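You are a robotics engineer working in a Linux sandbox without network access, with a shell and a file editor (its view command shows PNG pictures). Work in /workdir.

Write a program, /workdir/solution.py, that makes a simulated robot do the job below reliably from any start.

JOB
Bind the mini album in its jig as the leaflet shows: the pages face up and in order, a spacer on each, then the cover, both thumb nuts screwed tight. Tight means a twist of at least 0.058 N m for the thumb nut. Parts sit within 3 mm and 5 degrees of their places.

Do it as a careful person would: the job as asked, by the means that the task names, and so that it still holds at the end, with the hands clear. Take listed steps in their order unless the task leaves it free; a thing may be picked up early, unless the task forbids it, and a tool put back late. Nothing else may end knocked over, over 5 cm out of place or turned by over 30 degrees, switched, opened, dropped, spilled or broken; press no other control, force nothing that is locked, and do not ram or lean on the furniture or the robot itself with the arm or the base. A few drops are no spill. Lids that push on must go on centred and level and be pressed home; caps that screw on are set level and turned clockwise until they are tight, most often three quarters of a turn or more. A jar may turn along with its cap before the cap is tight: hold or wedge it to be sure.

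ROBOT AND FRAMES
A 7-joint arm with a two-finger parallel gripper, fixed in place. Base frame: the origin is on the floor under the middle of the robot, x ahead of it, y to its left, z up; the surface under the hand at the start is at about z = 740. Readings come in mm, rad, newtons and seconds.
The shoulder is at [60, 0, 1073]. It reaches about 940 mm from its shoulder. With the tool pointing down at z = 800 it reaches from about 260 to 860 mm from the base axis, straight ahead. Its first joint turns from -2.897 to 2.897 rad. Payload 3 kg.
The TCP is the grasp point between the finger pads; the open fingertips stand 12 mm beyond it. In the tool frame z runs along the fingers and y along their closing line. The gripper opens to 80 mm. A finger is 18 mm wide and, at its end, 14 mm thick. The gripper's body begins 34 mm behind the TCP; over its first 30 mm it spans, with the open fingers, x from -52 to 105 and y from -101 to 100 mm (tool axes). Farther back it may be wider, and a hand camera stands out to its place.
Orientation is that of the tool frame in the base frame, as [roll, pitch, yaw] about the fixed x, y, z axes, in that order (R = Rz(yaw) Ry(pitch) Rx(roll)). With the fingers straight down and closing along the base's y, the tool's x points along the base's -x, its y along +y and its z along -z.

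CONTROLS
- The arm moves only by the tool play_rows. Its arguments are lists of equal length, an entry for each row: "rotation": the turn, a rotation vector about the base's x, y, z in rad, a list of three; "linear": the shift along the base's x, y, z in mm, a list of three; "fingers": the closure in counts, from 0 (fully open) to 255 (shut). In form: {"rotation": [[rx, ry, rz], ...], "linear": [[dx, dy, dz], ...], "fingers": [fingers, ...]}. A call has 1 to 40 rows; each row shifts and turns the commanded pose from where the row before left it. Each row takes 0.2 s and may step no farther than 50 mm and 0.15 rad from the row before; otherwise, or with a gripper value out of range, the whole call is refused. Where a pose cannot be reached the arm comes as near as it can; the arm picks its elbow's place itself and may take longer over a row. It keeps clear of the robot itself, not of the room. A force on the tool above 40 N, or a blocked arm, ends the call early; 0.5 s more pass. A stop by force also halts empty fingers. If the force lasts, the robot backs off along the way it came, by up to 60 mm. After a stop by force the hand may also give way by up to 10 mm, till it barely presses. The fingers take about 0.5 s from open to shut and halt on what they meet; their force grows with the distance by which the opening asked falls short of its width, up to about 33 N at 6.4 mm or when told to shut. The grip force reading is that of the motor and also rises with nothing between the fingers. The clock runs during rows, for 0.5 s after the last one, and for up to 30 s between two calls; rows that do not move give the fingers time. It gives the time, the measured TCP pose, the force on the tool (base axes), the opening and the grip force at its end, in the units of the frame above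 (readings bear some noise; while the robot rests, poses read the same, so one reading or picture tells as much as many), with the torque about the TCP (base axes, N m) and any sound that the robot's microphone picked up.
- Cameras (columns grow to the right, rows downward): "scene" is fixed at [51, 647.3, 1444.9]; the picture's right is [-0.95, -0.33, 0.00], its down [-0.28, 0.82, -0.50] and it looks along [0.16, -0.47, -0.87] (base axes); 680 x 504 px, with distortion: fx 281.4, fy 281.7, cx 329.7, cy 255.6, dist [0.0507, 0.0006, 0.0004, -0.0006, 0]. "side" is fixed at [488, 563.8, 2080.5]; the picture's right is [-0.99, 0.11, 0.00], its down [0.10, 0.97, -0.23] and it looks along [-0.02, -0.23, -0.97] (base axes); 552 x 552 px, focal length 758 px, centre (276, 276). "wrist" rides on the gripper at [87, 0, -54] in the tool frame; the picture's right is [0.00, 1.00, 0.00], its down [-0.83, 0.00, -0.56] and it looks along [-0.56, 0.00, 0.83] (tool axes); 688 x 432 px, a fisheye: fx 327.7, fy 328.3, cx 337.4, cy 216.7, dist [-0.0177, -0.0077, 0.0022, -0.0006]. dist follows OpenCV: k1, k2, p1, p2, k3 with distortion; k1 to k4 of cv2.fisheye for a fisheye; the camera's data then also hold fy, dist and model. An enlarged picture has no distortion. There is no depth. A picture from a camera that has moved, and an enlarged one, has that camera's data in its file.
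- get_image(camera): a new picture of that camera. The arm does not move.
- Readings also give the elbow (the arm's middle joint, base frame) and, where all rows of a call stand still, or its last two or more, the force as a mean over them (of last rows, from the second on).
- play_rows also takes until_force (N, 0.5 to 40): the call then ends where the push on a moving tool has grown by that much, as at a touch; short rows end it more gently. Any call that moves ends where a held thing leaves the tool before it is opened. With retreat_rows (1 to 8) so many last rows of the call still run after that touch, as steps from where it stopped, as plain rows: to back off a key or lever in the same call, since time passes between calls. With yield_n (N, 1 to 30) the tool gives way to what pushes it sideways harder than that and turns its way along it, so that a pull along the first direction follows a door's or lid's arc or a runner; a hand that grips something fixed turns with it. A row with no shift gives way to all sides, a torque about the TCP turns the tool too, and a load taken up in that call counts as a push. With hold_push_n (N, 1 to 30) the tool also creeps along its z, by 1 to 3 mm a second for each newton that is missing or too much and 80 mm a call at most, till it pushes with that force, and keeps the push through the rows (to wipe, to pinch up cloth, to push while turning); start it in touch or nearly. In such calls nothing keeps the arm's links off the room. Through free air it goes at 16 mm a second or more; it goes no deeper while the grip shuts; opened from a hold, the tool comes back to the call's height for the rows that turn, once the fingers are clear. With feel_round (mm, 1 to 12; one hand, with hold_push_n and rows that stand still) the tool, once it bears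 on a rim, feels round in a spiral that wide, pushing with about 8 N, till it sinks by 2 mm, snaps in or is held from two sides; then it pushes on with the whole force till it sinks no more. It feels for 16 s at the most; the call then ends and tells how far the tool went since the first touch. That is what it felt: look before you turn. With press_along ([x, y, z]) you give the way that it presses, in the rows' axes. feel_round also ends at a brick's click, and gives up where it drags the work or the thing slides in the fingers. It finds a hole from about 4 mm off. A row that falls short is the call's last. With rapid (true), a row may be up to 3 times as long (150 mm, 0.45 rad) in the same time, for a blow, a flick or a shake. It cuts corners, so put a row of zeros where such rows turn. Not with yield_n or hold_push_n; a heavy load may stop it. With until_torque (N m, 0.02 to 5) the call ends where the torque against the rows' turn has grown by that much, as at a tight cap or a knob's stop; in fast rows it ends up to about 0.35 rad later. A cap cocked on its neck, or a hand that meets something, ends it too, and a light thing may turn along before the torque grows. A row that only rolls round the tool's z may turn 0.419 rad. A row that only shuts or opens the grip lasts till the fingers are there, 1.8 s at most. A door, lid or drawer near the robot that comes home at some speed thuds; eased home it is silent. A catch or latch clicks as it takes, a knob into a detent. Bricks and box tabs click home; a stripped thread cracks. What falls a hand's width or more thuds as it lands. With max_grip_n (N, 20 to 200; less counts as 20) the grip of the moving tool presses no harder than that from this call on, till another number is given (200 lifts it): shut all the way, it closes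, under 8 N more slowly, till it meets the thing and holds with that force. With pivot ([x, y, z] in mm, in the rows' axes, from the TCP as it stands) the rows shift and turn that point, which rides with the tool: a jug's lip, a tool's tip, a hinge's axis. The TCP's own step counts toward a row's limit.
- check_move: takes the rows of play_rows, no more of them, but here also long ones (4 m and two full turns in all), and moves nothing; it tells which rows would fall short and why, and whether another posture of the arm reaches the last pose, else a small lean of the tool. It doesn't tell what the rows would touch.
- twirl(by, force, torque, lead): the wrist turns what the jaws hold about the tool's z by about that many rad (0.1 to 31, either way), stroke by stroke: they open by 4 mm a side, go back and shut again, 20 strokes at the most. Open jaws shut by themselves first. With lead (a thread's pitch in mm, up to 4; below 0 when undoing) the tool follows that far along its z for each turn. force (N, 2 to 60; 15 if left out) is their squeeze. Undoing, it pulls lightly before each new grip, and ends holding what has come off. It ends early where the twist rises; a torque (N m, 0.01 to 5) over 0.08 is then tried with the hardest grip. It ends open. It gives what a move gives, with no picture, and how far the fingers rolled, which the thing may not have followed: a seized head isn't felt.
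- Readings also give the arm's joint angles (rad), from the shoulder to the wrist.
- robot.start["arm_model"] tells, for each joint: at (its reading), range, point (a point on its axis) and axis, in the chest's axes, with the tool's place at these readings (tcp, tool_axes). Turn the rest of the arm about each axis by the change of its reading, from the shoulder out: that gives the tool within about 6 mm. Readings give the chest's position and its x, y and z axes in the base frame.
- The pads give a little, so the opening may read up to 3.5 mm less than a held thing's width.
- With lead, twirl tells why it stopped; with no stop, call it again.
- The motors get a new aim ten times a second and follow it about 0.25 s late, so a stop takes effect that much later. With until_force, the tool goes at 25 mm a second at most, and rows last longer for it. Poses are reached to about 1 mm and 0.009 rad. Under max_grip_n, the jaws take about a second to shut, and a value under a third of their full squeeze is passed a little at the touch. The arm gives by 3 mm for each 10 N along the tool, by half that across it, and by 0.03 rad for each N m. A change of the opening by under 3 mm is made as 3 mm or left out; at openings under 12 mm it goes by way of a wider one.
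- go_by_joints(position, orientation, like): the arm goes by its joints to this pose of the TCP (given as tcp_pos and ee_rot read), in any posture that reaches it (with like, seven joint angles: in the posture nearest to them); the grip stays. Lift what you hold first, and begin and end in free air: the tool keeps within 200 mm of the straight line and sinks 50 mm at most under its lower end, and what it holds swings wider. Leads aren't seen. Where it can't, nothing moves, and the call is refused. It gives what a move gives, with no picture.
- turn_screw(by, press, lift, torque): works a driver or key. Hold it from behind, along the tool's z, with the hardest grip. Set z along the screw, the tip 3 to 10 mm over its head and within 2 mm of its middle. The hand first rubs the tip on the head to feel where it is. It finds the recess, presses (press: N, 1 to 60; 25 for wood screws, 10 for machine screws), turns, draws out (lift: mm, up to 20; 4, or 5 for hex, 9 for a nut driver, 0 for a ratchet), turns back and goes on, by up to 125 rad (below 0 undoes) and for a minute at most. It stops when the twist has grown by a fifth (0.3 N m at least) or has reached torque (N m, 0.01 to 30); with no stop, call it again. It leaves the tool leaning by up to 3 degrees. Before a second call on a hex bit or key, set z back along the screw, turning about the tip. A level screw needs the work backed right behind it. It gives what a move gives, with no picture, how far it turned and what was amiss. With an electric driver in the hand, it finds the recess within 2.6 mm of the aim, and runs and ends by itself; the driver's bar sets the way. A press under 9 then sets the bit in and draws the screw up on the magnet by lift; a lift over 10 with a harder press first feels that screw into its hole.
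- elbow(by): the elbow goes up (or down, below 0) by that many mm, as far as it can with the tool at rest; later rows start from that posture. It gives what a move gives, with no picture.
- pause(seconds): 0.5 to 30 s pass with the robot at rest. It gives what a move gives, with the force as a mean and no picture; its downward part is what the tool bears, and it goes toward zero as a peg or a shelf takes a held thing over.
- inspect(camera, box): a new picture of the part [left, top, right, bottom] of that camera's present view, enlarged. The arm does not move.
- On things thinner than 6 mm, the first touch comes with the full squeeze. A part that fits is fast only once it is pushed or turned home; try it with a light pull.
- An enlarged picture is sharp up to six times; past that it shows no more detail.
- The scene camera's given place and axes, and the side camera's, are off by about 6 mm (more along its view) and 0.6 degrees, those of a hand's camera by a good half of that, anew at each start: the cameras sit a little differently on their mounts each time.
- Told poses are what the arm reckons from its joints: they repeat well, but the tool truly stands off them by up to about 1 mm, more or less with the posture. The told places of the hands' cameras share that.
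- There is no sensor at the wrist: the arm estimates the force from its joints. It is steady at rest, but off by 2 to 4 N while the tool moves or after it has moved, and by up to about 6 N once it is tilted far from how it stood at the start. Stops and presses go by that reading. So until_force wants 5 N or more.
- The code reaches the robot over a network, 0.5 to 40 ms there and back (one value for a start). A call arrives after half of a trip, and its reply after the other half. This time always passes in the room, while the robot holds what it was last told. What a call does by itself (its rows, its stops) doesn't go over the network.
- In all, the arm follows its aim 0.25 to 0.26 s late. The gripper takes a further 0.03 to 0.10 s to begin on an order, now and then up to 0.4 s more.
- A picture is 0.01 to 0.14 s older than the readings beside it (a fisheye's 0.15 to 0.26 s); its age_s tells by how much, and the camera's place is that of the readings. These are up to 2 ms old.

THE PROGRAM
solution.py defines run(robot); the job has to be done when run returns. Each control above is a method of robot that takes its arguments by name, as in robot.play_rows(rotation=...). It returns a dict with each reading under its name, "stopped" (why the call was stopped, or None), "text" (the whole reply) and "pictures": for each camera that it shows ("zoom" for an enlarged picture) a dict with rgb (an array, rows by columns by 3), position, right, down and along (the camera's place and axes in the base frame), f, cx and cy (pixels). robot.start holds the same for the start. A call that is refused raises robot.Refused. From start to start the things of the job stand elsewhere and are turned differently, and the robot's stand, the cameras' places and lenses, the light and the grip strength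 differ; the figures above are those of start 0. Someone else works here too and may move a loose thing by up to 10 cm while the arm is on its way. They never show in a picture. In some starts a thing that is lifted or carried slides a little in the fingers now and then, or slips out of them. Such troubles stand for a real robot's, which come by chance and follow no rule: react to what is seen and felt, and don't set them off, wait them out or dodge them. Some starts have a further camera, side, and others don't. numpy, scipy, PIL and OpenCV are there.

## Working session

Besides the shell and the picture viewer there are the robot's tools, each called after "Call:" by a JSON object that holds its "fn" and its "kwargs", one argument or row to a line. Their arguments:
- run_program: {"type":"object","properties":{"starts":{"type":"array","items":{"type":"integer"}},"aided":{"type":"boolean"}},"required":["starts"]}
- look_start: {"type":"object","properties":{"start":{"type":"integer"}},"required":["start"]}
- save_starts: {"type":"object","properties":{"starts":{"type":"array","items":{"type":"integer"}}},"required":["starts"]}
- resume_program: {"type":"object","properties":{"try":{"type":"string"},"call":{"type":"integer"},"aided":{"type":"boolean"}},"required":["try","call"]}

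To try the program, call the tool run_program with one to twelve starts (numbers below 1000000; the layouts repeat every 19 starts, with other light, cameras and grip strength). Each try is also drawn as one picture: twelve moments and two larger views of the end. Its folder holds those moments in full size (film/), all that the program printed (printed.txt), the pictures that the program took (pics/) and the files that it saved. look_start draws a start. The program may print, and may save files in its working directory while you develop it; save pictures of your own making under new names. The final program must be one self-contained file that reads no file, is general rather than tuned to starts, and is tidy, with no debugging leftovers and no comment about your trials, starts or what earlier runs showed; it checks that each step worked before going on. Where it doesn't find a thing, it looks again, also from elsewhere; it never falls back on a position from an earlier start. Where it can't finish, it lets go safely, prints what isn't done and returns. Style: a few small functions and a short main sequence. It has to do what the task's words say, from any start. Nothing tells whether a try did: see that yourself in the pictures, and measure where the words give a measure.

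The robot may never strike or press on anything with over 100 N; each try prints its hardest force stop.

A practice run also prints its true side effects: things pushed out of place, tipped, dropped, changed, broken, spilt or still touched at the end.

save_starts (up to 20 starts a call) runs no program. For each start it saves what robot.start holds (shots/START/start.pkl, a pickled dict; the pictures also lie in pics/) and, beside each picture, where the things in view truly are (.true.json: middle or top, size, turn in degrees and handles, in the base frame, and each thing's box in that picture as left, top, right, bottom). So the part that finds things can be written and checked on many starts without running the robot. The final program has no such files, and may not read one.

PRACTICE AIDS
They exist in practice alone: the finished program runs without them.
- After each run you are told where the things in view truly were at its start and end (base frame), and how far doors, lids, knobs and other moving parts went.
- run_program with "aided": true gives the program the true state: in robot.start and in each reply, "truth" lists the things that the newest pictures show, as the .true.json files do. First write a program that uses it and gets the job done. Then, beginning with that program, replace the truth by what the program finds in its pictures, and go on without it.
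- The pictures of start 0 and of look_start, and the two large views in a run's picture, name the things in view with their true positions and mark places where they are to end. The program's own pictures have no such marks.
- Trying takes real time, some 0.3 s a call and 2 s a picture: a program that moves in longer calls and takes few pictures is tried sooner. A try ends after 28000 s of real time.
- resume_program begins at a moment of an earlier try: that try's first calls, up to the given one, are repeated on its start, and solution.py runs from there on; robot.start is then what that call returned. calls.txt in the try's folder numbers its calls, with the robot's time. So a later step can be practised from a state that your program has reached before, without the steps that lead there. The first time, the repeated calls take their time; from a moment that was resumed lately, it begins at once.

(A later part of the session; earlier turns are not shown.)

```bash
cd /workdir && python summ.py 027 140 | grep -v " FAR 0"; for d in runs/027_*; do echo $d $(grep -E "twirl|PLACED thumb|RECHECK" $d/notes.txt | sed -E 's/the twist at the wrist rose to the torque asked for/T/' | awk '$2=="twirl"{printf "%s%s ", ($4=="T"?"":"~"), $5} $2=="PLACED"{printf "| "} $2=="RECHECK"{printf "R "}'); done
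```

```text
== runs/027_start114 levels 47 | looks 105 | 5] DONE 1108.3
   [67] STOP stopped in row 9: the held thing left the tool; the commanded pose is now the measured one [560.7, 327.4, 816.3] [1.5, -0.1, 0.4] 
   [68] PLACED flower page [ 0.06 -4.33  9.16] ypr [-0.1   0.08 13.51] [0.15, 0.15, 0.08, 0.08] 399.3
   [76] hold 1.28 [-19.24 -80.86  -3.57] ypr [7.84 0.09 0.03] lean 0.0 0.0 1.0 [ 9.3 -3.  26.8 29.1 79.8]
   [76] STOP stopped in row 34: the force on the tool changed by as much as was asked; the commanded po [488.0, 280.2, 768.5] [0.8, -1.2, 1.4] 
   [104] RECHECK -45 True 0.262
== runs/027_start117 levels 40 | looks 97 | 7] DONE 1013.7
   [80] STOP stopped in row 11: the held thing left the tool; the commanded pose is now the measured on [214.5, 528.4, 816.7] [0.0, 1.2, 0.3] 4
   [82] hold 2.25 [16.46 57.22 -8.28] ypr [89.76  0.02  0.01] lean 0.25 0.0 0.9999999999999999 [ 2.2 14.7 27.  12.9 45.8]
   [83] close thumb nut 0.54 [231.02 587.03 750.49] ypr [90. -0. -0.] twist -0.51 0.068
== runs/027_start118 levels 48 | looks 115 | 5] DONE 1201.7
   [10] STOP stopped in row 10: the held thing left the tool; the commanded pose is now the measured on [523.3, 293.3, 815.7] [-0.1, -0.4, 0.2]
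   [11] PLACED heart page [ 3.36 -1.91 20.96] ypr [ 0.76  0.   46.11] [0.05, 0.97, 0.27, 0.28, 0.28, 0.24, 0.98, 0.32, 0.05] 56.9
   [12] PLACED heart page [-0.01 -0.89  0.31] ypr [ 0.02  0.05 -0.31] [0.35, 0.28, 0.28, 0.28, 0.05, 0.03, 0.02, 0.01, 0.04] 85.8
   [14] STOP stopped in row 20: the force on the tool changed by as much as was asked; the commanded po [516.7, 286.3, 778.9] [-1.8, 0.3, 1.7] 
   [14] GRASP FAILED 68.2
   [16] STOP stopped in row 21: the force on the tool changed by as much as was asked; the commanded po [515.8, 286.2, 778.8] [-0.4, -0.9, 0.2]
   [16] GRASP FAILED 68.2
   [17] STOP stopped in row 35: the force on the tool changed by as much as was asked; the commanded po [497.8, 267.3, 777.4] [-1.3, -0.8, 2.0]
   [70] STOP stopped in row 22: the force on the tool changed by as much as was asked; the commanded po [420.1, 238.9, 768.3] [0.9, -0.8, 2.3] 
   [70] GRASP FAILED 19.8
   [72] STOP stopped in row 22: the force on the tool changed by as much as was asked; the commanded po [420.2, 238.8, 768.4] [-1.3, 1.4, 1.7] 
   [72] GRASP FAILED 19.8
   [73] STOP stopped in row 36: the force on the tool changed by as much as was asked; the commanded po [418.2, 233.9, 768.5] [0.0, -0.6, 1.4] 
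   [93] FAR-refused 0.56 0.79 [-5.94 -0.07  0.75] ypr [-0.14 -1.32 -0.35]
   [93]   level 28.5 err [[0.38, -0.06, 0.01], [0.38, -0.2, -0.08]] q 0.56 off [[0.38, -0.06], [0.38, -0.2]] F 1.9 held [-0.3  0.1  8.9] 14.7
== runs/027_start119 levels 70 | looks 124 | 4] DONE 1131.7
   [15]   posts [-0.51 -2.1   2.05] 0.52
   [22]   posts [-0.66 -1.72  1.73] 0.53
   [29]   posts [-0.85 -1.93  1.74] 0.53
   [36]   posts [-0.72 -1.99  1.64] 0.53
   [43]   posts [-0.8  -2.14  1.99] 0.52
   [50]   posts [-0.85 -2.21  1.92] 0.53
   [57]   posts [-0.9  -1.76  2.07] 0.53
   [64]   posts [-0.68 -1.93  1.68] 0.47
   [71]   posts [-0.58 -2.14  1.74] 0.47
   [72] hold 1.14 [ -9.26 -78.68  -2.57] ypr [12.53  0.03  0.01] lean 0.0 0.0 1.0 [ 7.  -2.1 27.9 26.9 80.9]
   [72] STOP stopped in row 36: the force on the tool changed by as much as was asked; the commanded po [389.0, 311.6, 768.3] [-0.1, -0.5, 1.8]
   [78] FAR-refused 0.56 0.73 [-4.33  0.    0.46] ypr [ 0.   -0.77  0.32]
   [78]   level 28.5 err [[0.92, 0.06, 0.18], [0.92, 0.16, -0.05]] q 0.56 off [[0.92, 0.06], [0.92, 0.16]] F 2.3 held [-0.7 -0.   9. ] 14.7
   [114] close thumb nut 0.52 [540.55 373.29 750.49] ypr [45. -0. -0.] twist -0.66 0.031
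   [118] close thumb nut 0.52 [454.85 450.86 750.49] ypr [45. -0.  0.] twist -0.85 0.126
   [123] RECHECK -45 True 0.384
== runs/027_start122 levels 47 | looks 104 | 4] DONE 1028.8
   [46] STOP stopped in row 7: the held thing left the tool; the commanded pose is now the measured one [645.7, 343.8, 818.8] [-0.1, 0.1, 0.3] 
   [47] PLACED spacer strip [ 1.34  0.43 26.84] ypr [ 0.04 -0.45 -0.  ] [0.0, 0.0, 0.0, 0.02, 0.02, 0.99] 271.4
   [97] STOP stopped in row 10: the force on the tool changed by as much as was asked; the commanded po [624.6, 322.4, 808.4] [0.6, 0.8, 0.4] 1
== runs/027_start124 levels 45 | looks 99 | 99] DONE 994.3
   [32] FAR-refused 0.66 0.81 [-6.76  0.12  1.07] ypr [ 0.18 -1.84 -0.22]
   [99] RECHECK 45 True 0.279
== runs/027_start125 levels 47 | looks 101 | 1] DONE 1052.5
   [100] RECHECK -45 True 0.279
== runs/027_start126 levels 44 | looks 100 | 0] DONE 1032.3
   [91] hold 6.95 [164.74 199.55  -8.15] ypr [150.06  -0.06  -0.03] lean 0.25 0.0 0.9999999999999999 [ 7.6 -3.9 -6.8 12.4 10.9]
== runs/027_start128 levels 56 | looks 111 | 1] DONE 1102.0
   [74]   level 44 err [[0.48, 0.4, 0.3], [0.47, 0.36, 1.57]] q 0.59 off [[0.48, 0.4], [0.47, 0.36]] F 0.6 held [-14.2   0.    7.1] 14.7
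   [100] nut in hand [ 0.09 -0.32 -0.02] ypr [-0.18 -0.   -0.09] [1.9  0.14 0.15] ypr [-0.18 -0.   -0.09] 0.48
== runs/027_start129 levels 4 | looks 28 | .6] 79.9 127.2
   [17] GRASP FAILED 20.2
   [17] STOP , approached as far as the arm can: row 3 (row 3: the arm would meet the robot's body; sho [173.9, -272.8, 793.2] [1.9, 0.2, -2.7]
   [17] STOP , approached as far as the arm can: row 1 (row 1: the arm would meet the robot's body; sho [174.0, -272.9, 793.2] [1.8, 0.0, -2.6]
   [18] STOP , approached as far as the arm can: row 1 (row 1: the arm would meet the robot's body; sho [174.0, -272.9, 793.2] [1.8, 0.0, -2.6]
   [18] STOP , approached as far as the arm can: row 1 (row 1: the arm would meet the robot's body; sho [174.0, -272.9, 793.2] [1.8, 0.0, -2.6]
   [19] STOP , approached as far as the arm can: row 1 (row 1: the arm would meet the robot's body; sho [174.0, -272.9, 793.2] [1.8, 0.0, -2.6]
   [19] STOP , approached as far as the arm can: row 1 (row 1: the arm would meet the robot's body; sho [174.0, -272.9, 793.2] [1.9, 0.0, -2.6]
   [20] STOP , approached as far as the arm can: row 1 (row 1: the arm would meet the robot's body; sho [174.0, -272.9, 793.2] [1.8, 0.0, -2.6]
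   [20] STOP , approached as far as the arm can: row 1 (row 1: the arm would meet the robot's body; sho [174.0, -272.9, 793.2] [1.8, 0.0, -2.6]
   [21] STOP , approached as far as the arm can: row 1 (row 1: the arm would meet the robot's body; sho [174.0, -272.9, 793.2] [1.9, 0.0, -2.6]
   [21] STOP , approached as far as the arm can: row 1 (row 1: the arm would meet the robot's body; sho [174.0, -272.9, 793.2] [1.8, 0.0, -2.6]
   [22] STOP , approached as far as the arm can: row 1 (row 1: the arm would meet the robot's body; sho [174.0, -272.9, 793.2] [1.9, 0.0, -2.6]
   [22] STOP , approached as far as the arm can: row 1 (row 1: the arm would meet the robot's body; sho [174.0, -272.9, 793.2] [1.9, 0.0, -2.6]
   [23] hold 0.01 [-60.23 -75.14  -2.46] ypr [ 7.87 -0.03  0.08] lean 0.0 -14.0 1.0 [ 5.5 13.4 48.1 55.1 81.2]
   [23] STOP , approached as far as the arm can: row 1 (row 1: the arm would meet the robot's body; sho [174.0, -272.9, 793.2] [1.9, 0.0, -2.6]
   [23] STOP , approached as far as the arm can: row 1 (row 1: the arm would meet the robot's body; sho [174.0, -272.9, 793.2] [1.9, 0.0, -2.6]
   [24] hold 0.54 [ -41.53 -210.19   -2.73] ypr [ 7.82 -0.02  0.09] lean 0.0 14.0 -1.0 [122.1  52.3 130.1 119.1 124.1]
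   [24] STOP , approached as far as the arm can: row 1 (row 1: the arm would meet the robot's body; sho [174.0, -272.9, 793.2] [1.9, 0.0, -2.6]
   [24] STOP , approached as far as the arm can: row 1 (row 1: the arm would meet the robot's body; sho [174.0, -272.9, 793.2] [1.9, 0.0, -2.6]
   [25] hold 0.49 [ -55.63 -109.61   -1.88] ypr [ 7.8  -0.01  0.09] lean 0.0 0.0 1.0 [34.9 18.1 52.7 54.3 81.8]
   [25] STOP , approached as far as the arm can: row 1 (row 1: the arm would meet the robot's body; sho [174.0, -272.9, 793.2] [2.0, 0.0, -2.6]
   [25] STOP , approached as far as the arm can: row 1 (row 1: the arm would meet the robot's body; sho [174.0, -272.9, 793.2] [1.9, -0.1, -2.6
   [26] hold 0.53 [ -46.09 -176.39   -2.98] ypr [ 7.81 -0.06  0.09] lean 0.0 14.0 -1.0 [ 92.1  40.8 100.1  85.  119.8]
   [26] STOP , approached as far as the arm can: row 1 (row 1: the arm would meet the robot's body; sho [174.0, -272.9, 793.2] [1.9, 0.0, -2.6]
   [26] STOP , approached as far as the arm can: row 1 (row 1: the arm would meet the robot's body; sho [174.0, -272.9, 793.2] [2.0, 0.0, -2.6]
   [27] hold 0.54 [-60.23 -75.14  -2.34] ypr [ 7.85 -0.03  0.08] lean 0.0 0.0 1.0 [ 4.2 -0.6 48.2 51.8 81.3]
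   [27] STOP , approached as far as the arm can: row 1 (row 1: the arm would meet the robot's body; sho [174.0, -272.9, 793.2] [1.9, -0.1, -2.6
   [27] STOP , approached as far as the arm can: row 1 (row 1: the arm would meet the robot's body; sho [174.0, -272.9, 793.2] [2.0, -0.1, -2.6
   [28] hold 0.69 [ -55.58 -109.62   -1.85] ypr [ 7.82 -0.01  0.09] lean 0.0 0.0 -1.0 [34.9 18.1 54.7 51.8 81.8]
   [28] STOP , approached as far as the arm can: row 1 (row 1: the arm would meet the robot's body; sho [174.0, -272.9, 793.2] [2.0, 0.0, -2.6]
== runs/027_start131 levels 48 | looks 102 | 2] DONE 1029.5
   [67] FAR-refused 0.59 0.79 [-4.23  0.19  1.09] ypr [ 0.25 -1.46 -0.07]
   [67]   level 28.5 err [[0.2, -0.33, -0.34], [0.2, -0.07, -0.21]] q 0.59 off [[0.2, -0.33], [0.2, -0.07]] F 0.3 held [ 0.4 -0.1  7.9] 14.6
   [80] FAR-refused 0.59 0.81 [-4.67  0.11  0.82] ypr [ 0.17 -0.99  0.67]
   [80]   level 34 err [[0.2, -0.21, 0.44], [0.2, -0.05, 0.51]] q 0.59 off [[0.2, -0.21], [0.2, -0.05]] F 0.2 held [ 0.4 -0.3  8.6] 14.6
   [81] FAR-refused 0.61 0.83 [-4.31  0.39  1.82] ypr [ 0.2  -1.14 -1.24]
   [92] nut in hand [ 0.08 -0.21 -0.2 ] ypr [ 0.09 -0.11 -0.09] [ 1.68 -0.42 -0.06] ypr [ 0.09 -0.11 -0.09] 0.54
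   [96] nut in hand [ 0.37  1.85 -0.01] ypr [ 0.29 -0.06  0.03] [ 0.69 -0.24  0.29] ypr [ 0.29 -0.06  0.03] 0.52
== runs/027_start132 levels 48 | looks 100 | 00] DONE 957.4
   [66] hold 0.59 [-194.47   51.54   -2.68] ypr [-14.91   0.04   0.05] lean 0.0 28.0 -1.0 [23.1  5.  56.5 11.7 65. ]
runs/027_start114 ~19.722 18.012 0.14 | ~19.897 18.012 0.035 | 0.489 0.035 | 0.227 0.035 | 0.035 0.035 | | 0.262 R | 0.035 R
runs/027_start117 ~19.722 17.575 0.035 | ~19.897 18.012 0.035 | 0.663 0.035 | 0.035 0.035 | | 0.017 R | 0.035 R
runs/027_start118 ~19.722 18.012 0.035 | ~19.897 18.012 0.035 | 0.209 0.035 | 0.035 0.035 | | 0.035 R | 0.035 R
runs/027_start119 ~19.548 18.012 0.035 | ~19.722 18.012 0.035 | 0.489 0.035 | 0.035 0.035 | | 0.384 R | 0.035 R
runs/027_start122 ~19.722 18.012 0.035 | ~19.722 18.012 0.035 | 0.489 0.035 | 0.035 0.035 | | 0.035 R | 0.14 R
runs/027_start124 ~20.001 17.593 0.035 | ~20.001 18.186 0.035 | 0.559 0.035 | 0.035 0.035 | | 0.035 R | 0.279 R
runs/027_start125 ~16.93 ~18.85 2.199 0.035 | ~20.001 17.733 0.035 | 0.489 0.035 | 0.192 0.035 | 0.035 0.035 | | 0.279 R | 0.035 R
runs/027_start126 ~19.548 18.012 0.035 | ~19.722 18.012 0.035 | 0.314 0.035 | 0.035 0.035 | | 0.035 R | 0.035 R
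runs/027_start128 ~19.897 17.558 0.209 | ~19.897 18.012 0.035 | 0.489 0.14 | 0.297 0.035 | 0.314 0.035 | 0.035 0.035 | | 0.017 R | 0.035 R
runs/027_start129
runs/027_start131 ~19.548 ~18.85 0.489 0.035 | ~19.722 ~18.85 0.314 0.035 | 0.035 0.035 | | 0.035 R | 0.0 R
runs/027_start132 ~19.722 18.274 0.035 | ~19.897 18.012 0.035 | 0.017 0.035 | | 0.035 R | 0.017 R
```

```bash
cd /workdir; ls runs | tail -15; sed -n 1,60p runs/027_start129/notes.txt | cut -c1-420
```

```text
026_start107
026_start110
026_start95
027_start114
027_start117
027_start118
027_start119
027_start122
027_start124
027_start125
027_start126
027_start128
027_start129
027_start131
027_start132
[-1] album guess 0.91 [ 298. -444.  759.] ypr [44.  0.  0.]
[0] album 0.93 0.95 [ 294.71 -454.02  752.33] ypr [44.63 -0.    0.01]
[8] mount [-0.71 -0.88 -7.17] ypr [-0.04 -0.05  0.14] album [ 293.4  -453.15  758.54] ypr [-135.08   -0.     -0.09] 1.0
[8] leaflet [166.48   0.14   1.05] -200 225
[9]   seen 0.69 0.99 True [-234.76 -109.06   -3.72] ypr [-3.65  0.01  0.08]
[9] hold -3.78 [-234.76 -109.06   -3.72] ypr [-3.65  0.01  0.08] lean 0.0 0.0 1.0 [120.6 108.6  81.9 130.2 124.9]
[10] close heart page 0.9 [ 383.16 -209.74  753.56] ypr [-138.72   -0.05   -0.42] twist -2.65 1.66
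[10] at grip [0.3 0.2 0.2] [-0.3, 0.3, -0.1]
[11]   level 44 err [[-0.5, -0.03, 0.35], [-0.5, -0.11, 0.61]] q 0.9 off [[-0.5, -0.03], [-0.5, -0.11]] F -1.5 held [-0.1 -0.1  8.3] 57.1
[12]   level 37.5 err [[0.17, 0.34, -0.21], [0.17, 0.25, 0.12]] q 0.87 off [[0.17, 0.34], [0.17, 0.25]] F -0.2 held [-0.3 -0.2  8.5] 57.1
[13]   level 34 err [[-0.21, 0.33, -0.09], [-0.21, 0.27, -0.55]] q 0.82 off [[-0.21, 0.33], [-0.21, 0.27]] F -0.2 held [ 0.1 -0.2  8.3] 57.1
[14]   level 28.5 err [[0.03, 0.18, 0.43], [0.03, 0.14, 0.37]] q 0.83 off [[0.03, 0.18], [0.03, 0.14]] F -0.5 held [-0.1  0.2  8.5] 57.1
[15]   posts [ 0.05 -0.76 -0.18] 0.8
[15] PLACED heart page [ 0.05 -0.04  0.39] ypr [0.18 0.21 0.02] [0.96, 0.96, 0.96, 0.96, 0.96, 0.96, 0.05, 0.0, 0.02] 72.3
[15]   spine 1.0
[16]   seen 0.83 0.91 True [ -41.23 -211.86   -3.96] ypr [ 7.74 -0.01  0.09]
[16]   seen 0.8 0.92 True [-59.81 -75.84  -3.82] ypr [ 7.84 -0.01  0.1 ]
[16]   seen 0.8 0.92 True [ -45.93 -177.87   -4.19] ypr [ 7.82 -0.01  0.09]
[16]   seen 0.79 0.91 True [ -51.1  -144.17   -5.44] ypr [ 7.74 -0.01  0.09]
[16]   seen 0.79 0.92 True [ -55.26 -109.97   -3.88] ypr [ 7.72 -0.01  0.09]
[16]   seen 0.55 0.31 False [-279.11 -108.51   -2.19] ypr [84.91 -0.09  0.01]
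[16]   seen 0.53 0.23 False [  47.95 -333.63   -3.38] ypr [-4.    0.01  0.09]
[16]   seen 0.42 0.15 False [ -78.75 -129.     -3.4 ] ypr [-82.51   0.09   0.01]
[16] hold -3.12 [ -41.23 -211.86   -3.96] ypr [ 7.74 -0.01  0.09] lean 0.0 0.0 1.0 [125.4  55.5 130.  125.7 122.8]
[17] close spacer strip 0.79 [ 174.11 -274.17  755.57] ypr [-127.38   -0.19    0.74] twist -1.85 1.408
[17] at grip [0.1 1.1 3.2] [-0.1, 0.4, -1.2]
[17] GRASP FAILED 20.2
[17] STOP , approached as far as the arm can: row 3 (row 3: the arm would meet the robot's body; sho [173.9, -272.8, 793.2] [1.9, 0.2, -2.7] 20.2 89.8
[17] STOP , approached as far as the arm can: row 1 (row 1: the arm would meet the robot's body; sho [174.0, -272.9, 793.2] [1.8, 0.0, -2.6] 79.9 91.8
[18]   seen 0.75 0.77 True [ -41.52 -210.21   -2.64] ypr [ 7.81 -0.03  0.09]
[18]   seen 0.75 0.81 True [ -46.09 -176.39   -2.98] ypr [ 7.81 -0.06  0.09]
[18]   seen 0.69 0.1 False [ 138.95 -146.94   -2.94] ypr [87.12 -0.09  0.01]
[18]   seen 0.62 0.87 True [-60.22 -75.13  -2.37] ypr [ 7.85 -0.03  0.08]
[18]   seen 0.49 0.56 True [ -55.58 -109.55   -1.93] ypr [ 7.81 -0.01  0.09]
[18]   seen 0.45 0.55 False [ -50.78 -142.28   -3.44] ypr [7.73 0.01 0.1 ]
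[18]   seen 0.41 0.22 False [144.31 -46.99  -2.29] ypr [84.44 -0.09  0.01]
[18]   seen 0.41 0.33 False [ -81.91 -165.15   -0.46] ypr [-82.12   0.09   0.01]
[18] hold -2.29 [ -46.09 -176.39   -2.98] ypr [ 7.81 -0.06  0.09] lean 0.0 0.0 1.0 [ 94.   40.8  95.6  93.9 119.8]
[18] STOP , approached as far as the arm can: row 1 (row 1: the arm would meet the robot's body; sho [174.0, -272.9, 793.2] [1.8, 0.0, -2.6] 79.9 93.3
[18] STOP , approached as far as the arm can: row 1 (row 1: the arm would meet the robot's body; sho [174.0, -272.9, 793.2] [1.8, 0.0, -2.6] 79.9 94.1
[19]   seen 0.75 0.74 True [ -41.52 -210.18   -2.78] ypr [ 7.82 -0.03  0.09]
[19]   seen 0.74 0.81 True [ -46.08 -176.37   -3.12] ypr [ 7.8  -0.06  0.09]
[19]   seen 0.7 0.64 False [ 142.3  -148.32   -0.44] ypr [85.52  0.54  0.24]
[19]   seen 0.62 0.87 True [-60.22 -75.13  -2.46] ypr [ 7.85 -0.02  0.08]
[19]   seen 0.49 0.56 True [ -55.62 -109.66   -1.94] ypr [ 7.8  -0.01  0.09]
[19]   seen 0.45 0.57 False [ -50.77 -142.15   -3.69] ypr [7.74 0.01 0.1 ]
[19]   seen 0.41 0.35 False [151.94 -53.    -2.49] ypr [88.99 -0.59  1.45]
[19]   seen 0.41 0.61 False [ -74.19 -165.    -15.53] ypr [-74.22  14.95  -0.09]
[19] hold -2.07 [ -46.08 -176.37   -3.12] ypr [ 7.8  -0.06  0.09] lean 0.0 0.0 -1.0 [ 94.   40.7 102.2  85.  119.7]
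[19] STOP , approached as far as the arm can: row 1 (row 1: the arm would meet the robot's body; sho [174.0, -272.9, 793.2] [1.8, 0.0, -2.6] 79.9 96.7
[19] STOP , approached as far as the arm can: row 1 (row 1: the arm would meet the robot's body; sho [174.0, -272.9, 793.2] [1.9, 0.0, -2.6] 79.9 97.4
[20]   seen 0.75 0.7 True [ -41.54 -210.2    -2.68] ypr [ 7.81 -0.03  0.09]
[20]   seen 0.75 0.82 True [ -46.09 -176.37   -3.1 ] ypr [ 7.81 -0.06  0.09]
[20]   seen 0.7 0.64 False [ 142.7  -148.46   -0.54] ypr [84.39  0.98 -0.25]
[20]   seen 0.62 0.87 True [-60.23 -75.15  -2.45] ypr [ 7.86 -0.03  0.08]
[20]   seen 0.49 0.56 True [ -55.59 -109.58   -2.02] ypr [ 7.81 -0.01  0.09]
[20]   seen 0.45 0.55 False [ -50.78 -142.26   -3.55] ypr [7.75 0.01 0.1 ]
[20]   seen 0.41 0.39 False [151.07 -52.86  -2.13] ypr [88.63 -0.42  1.26]
[20]   seen 0.41 0.57 False [ -84.06 -159.97    2.09] ypr [-78.81   6.4   -0.02]
[20] hold -1.9 [ -46.09 -176.37   -3.1 ] ypr [ 7.81 -0.06  0.09] lean 0.0 -14.0 1.0 [ 95.5  40.7  97.4  95.9 119.7]
```

```bash
cd /workdir; cat arm.py; cat dev.py; cat build.sh
```

```text
SHOULDER = (60, 0, 1073)
CROSSING = 835
FINGERTIP = 12
ZOOM = [184, 70, 494, 420]
HALF_TURN = pose(turn=np.pi * UP)
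QUARTER_TURN = pose(turn=np.pi / 2 * UP)


class Slipped(Exception):
    """The held thing is no longer in the fingers."""


class Unfinished(Exception):
    """The job cannot be taken further."""


def hand_over(frame, offset=(0, 0, 0)):
    """The tool pose with the fingers pointing at the face of `frame` and closing along its y."""
    return frame @ pose(offset, (0, np.pi, 0))


def backed(tool, by):
    return tool @ pose(-by * UP)


def wrap(angle):
    return (angle + np.pi) % (2 * np.pi) - np.pi


def wrist_twist(tool):
    """About how far the last joint stands from the middle of its range at this tool pose."""
    return wrap(yaw_of(tool) + np.pi - np.arctan2(tool[1, 3], tool[0, 3] - SHOULDER[0]) - np.pi / 4)


def in_reach(tool):
    """The wrist lies 207 mm behind the TCP and 88 mm to any side; the stretched arm brings it 719 mm out."""
    x, y, z = carry(inverse(backed(tool, 207)), SHOULDER)
    return np.hypot(np.hypot(x, y) - 88, z) < 714


def gaps(tool, opening, obstacles):
    """How far the fingers, the hand, its bracket, its camera and the wrist each stay from the points."""
    x, y, z = carry(inverse(tool), obstacles).T
    boxes = [(-9, 9, opening / 2, opening / 2 + 14, FINGERTIP), (-21, 21, -102, 102, -37), (-52, 0, -16, 16, -48),
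             (0, 110, -25, 25, -51), (-45, 45, -45, 45, -120)]
    return np.array([np.max([back - x, x - front, inner - abs(y), abs(y) - outer, z - end], 0).min()
                     for back, front, inner, outer, end in boxes])


def path(start, end, step, twist):
    """Poses along a straight line, turning the short way unless the wrist's `twist` leaves no room for it."""
    shift = end[:3, 3] - start[:3, 3]
    spin = wrap(yaw_of(end) - yaw_of(start))
    twist += spin + wrap(wrist_twist(end) - wrist_twist(start) - spin)
    spin += wrap(twist) - twist
    lean = Rotation.from_matrix((pose(turn=spin * UP) @ start)[:3, :3].T @ end[:3, :3]).as_rotvec()
    count = int(np.ceil(max(np.linalg.norm(shift) / step, (abs(spin) + np.linalg.norm(lean)) / 0.14) - 0.01))
    poses = []
    for part in np.linspace(0, 1, count + 1)[1:]:
        poses.append(pose(turn=part * spin * UP) @ start @ pose(turn=part * lean))
        poses[-1][:3, 3] = start[:3, 3] + part * shift
    return poses


class Arm:
    """Keeps track of the commanded pose, the fingers and the wrist camera's corrections."""

    def __init__(self, robot):
        self.robot, self.reading = robot, robot.start
        self.aim, self.fingers, self.mount, self.white = self.tool, 0, np.eye(4), None

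    @property
    def tool(self):
        return pose(self.reading["tcp_pos"], Rotation.from_euler("xyz", self.reading["ee_rot"]).as_rotvec())

    def play(self, poses, **options):
        """One row for each pose; False if the call ended early. What is rounded off a row goes into the next."""
        for first in range(0, len(poses), 40):
            shifts, turns = [], []
            for target in poses[first:first + 40]:
                shifts.append(np.round(target[:3, 3] - self.aim[:3, 3], 1))
                turns.append(np.round(Rotation.from_matrix(target[:3, :3] @ self.aim[:3, :3].T).as_rotvec(), 3))
                position = self.aim[:3, 3] + shifts[-1]
                self.aim = pose(turn=turns[-1]) @ self.aim
                self.aim[:3, 3] = position
            self.reading = self.robot.play_rows(rotation=np.array(turns).tolist(), linear=np.array(shifts).tolist(),
                                                fingers=[self.fingers] * len(turns), **options)
            if self.reading["stopped"] or "out of reach" in self.reading["text"]:
                note("STOP", (self.reading["stopped"] or self.reading["text"].split("out of reach")[1])[:90], self.reading["tcp_pos"], self.reading["force"], self.reading["width"], self.reading["clock"])  #D
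                self.aim = self.tool
                if "left the tool" in self.reading["text"]:
                    raise Slipped
                return False
        return True

    def move(self, *targets, step=35, rest=3, **options):
        """Goes through the targets. Coming to rest in free air, it draws its record of the aim toward the reading."""
        poses, twist = [], -self.reading["joint angles"][6] - np.pi / 4
        for start, end in zip((self.aim, *targets), targets):
            poses += path(start, end, step, twist)
        arrived = self.play(poses + [targets[-1]] * rest, **options)
        error = inverse(self.aim) @ self.tool
        if rest and np.linalg.norm(error[:3, 3]) < 1.2:
            self.aim = self.aim @ pose(0.3 * error[:3, 3], 0.3 * Rotation.from_matrix(error[:3, :3]).as_rotvec())
        return arrived

    def travel(self, target, album):
        """Up over the posts, across in front of the leaflet, and down."""
        ends = [lifted(end, max(0, CROSSING - end[2, 3])) for end in (self.aim, target)]
        fronts = [pose(min(0, 30 - (inverse(album) @ end)[1, 3]) * album[:3, 1]) @ end for end in ends]
        return self.move(ends[0], step=12, rest=0) and self.move(*fronts, ends[1], target)

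    def open(self, width=80):
        self.fingers = int(round(255 * (1 - min(width, 80) / 80)))
        self.play([self.aim] * 2)

    def shut(self, force=20):
        self.fingers = 255
        self.play([self.aim] * 2, max_grip_n=force)
        return self.reading["width"]

    def twirl(self, by, torque):
        """Screws what stands between the jaws; True if the twist rose to the torque."""
        self.reading = self.robot.twirl(by=by, lead=PITCH, torque=torque)
        self.aim, self.fingers = self.tool, int(255 * (1 - self.reading["width"] / 80))
        note("twirl", torque, self.reading["stopped"], self.reading.get("fingers rolled"), self.reading["tcp_pos"], self.reading["force"], self.reading["width"], self.reading["joint angles"][6], "CRACK" * ("crack" in self.reading["text"]))  #D
        if "hold nothing" in self.reading["text"]:
            raise Slipped
        return "rose to the torque" in self.reading["text"]

    def look(self, box=None):
        reply = self.robot.inspect(camera="wrist", box=box) if box else self.robot.get_image(camera="wrist")
        LOG.append(dict(cam=reply["pictures"]["zoom" if box else "wrist"], tool=self.tool, aim=self.aim.copy(), mount=self.mount, white=self.white, tag=TAG[0]))  #D
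        return View(reply["pictures"]["zoom" if box else "wrist"], self.mount, self.white)


import pickle
LOG, TAG = [], [""]
np.set_printoptions(suppress=True, precision=2, linewidth=200, legacy="1.25")
def show(F): return f"{F[:3,3].round(2)} ypr {np.degrees(Rotation.from_matrix(F[:3,:3]).as_euler('ZYX')).round(2)}"
NOTES = []
def note(*a): NOTES.append(f"[{len(LOG)-1}] " + " ".join(str(x) for x in a))
def dump():
    open("notes.txt", "w").write("\n".join(NOTES) + "\n")
    for l in LOG:
        l["cam"] = dict(l["cam"]); l["cam"]["rgb"] = cv2.imencode(".png", l["cam"]["rgb"])[1]
    pickle.dump(LOG, open("log.pkl", "wb"))
def recheck(arm, bench):
    for x in (-POST_X, POST_X):
        standing, _ = look_on_posts(arm, bench, NUT, x)
        grip = standing @ holds(NUT, standing)[0][1]
        arm.travel(lifted(grip, 20), bench.album); arm.open(opening_for(NUT)); arm.move(grip, step=3); arm.shut(200)
        ok = arm.twirl(2, 0.1)
        note("RECHECK", x, ok, arm.reading.get("fingers rolled"))
        arm.open(opening_for(NUT))
    arm.move(lifted(arm.aim, 60), step=12)
#!/bin/sh
cd /workdir
if [ "$1" = final ]; then cat vis.py arm.py main.py | grep -v '#D$' > solution.py; else cat vis.py dev.py arm.py ${1:-main.py} > solution.py; fi
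python -m py_compile solution.py
```

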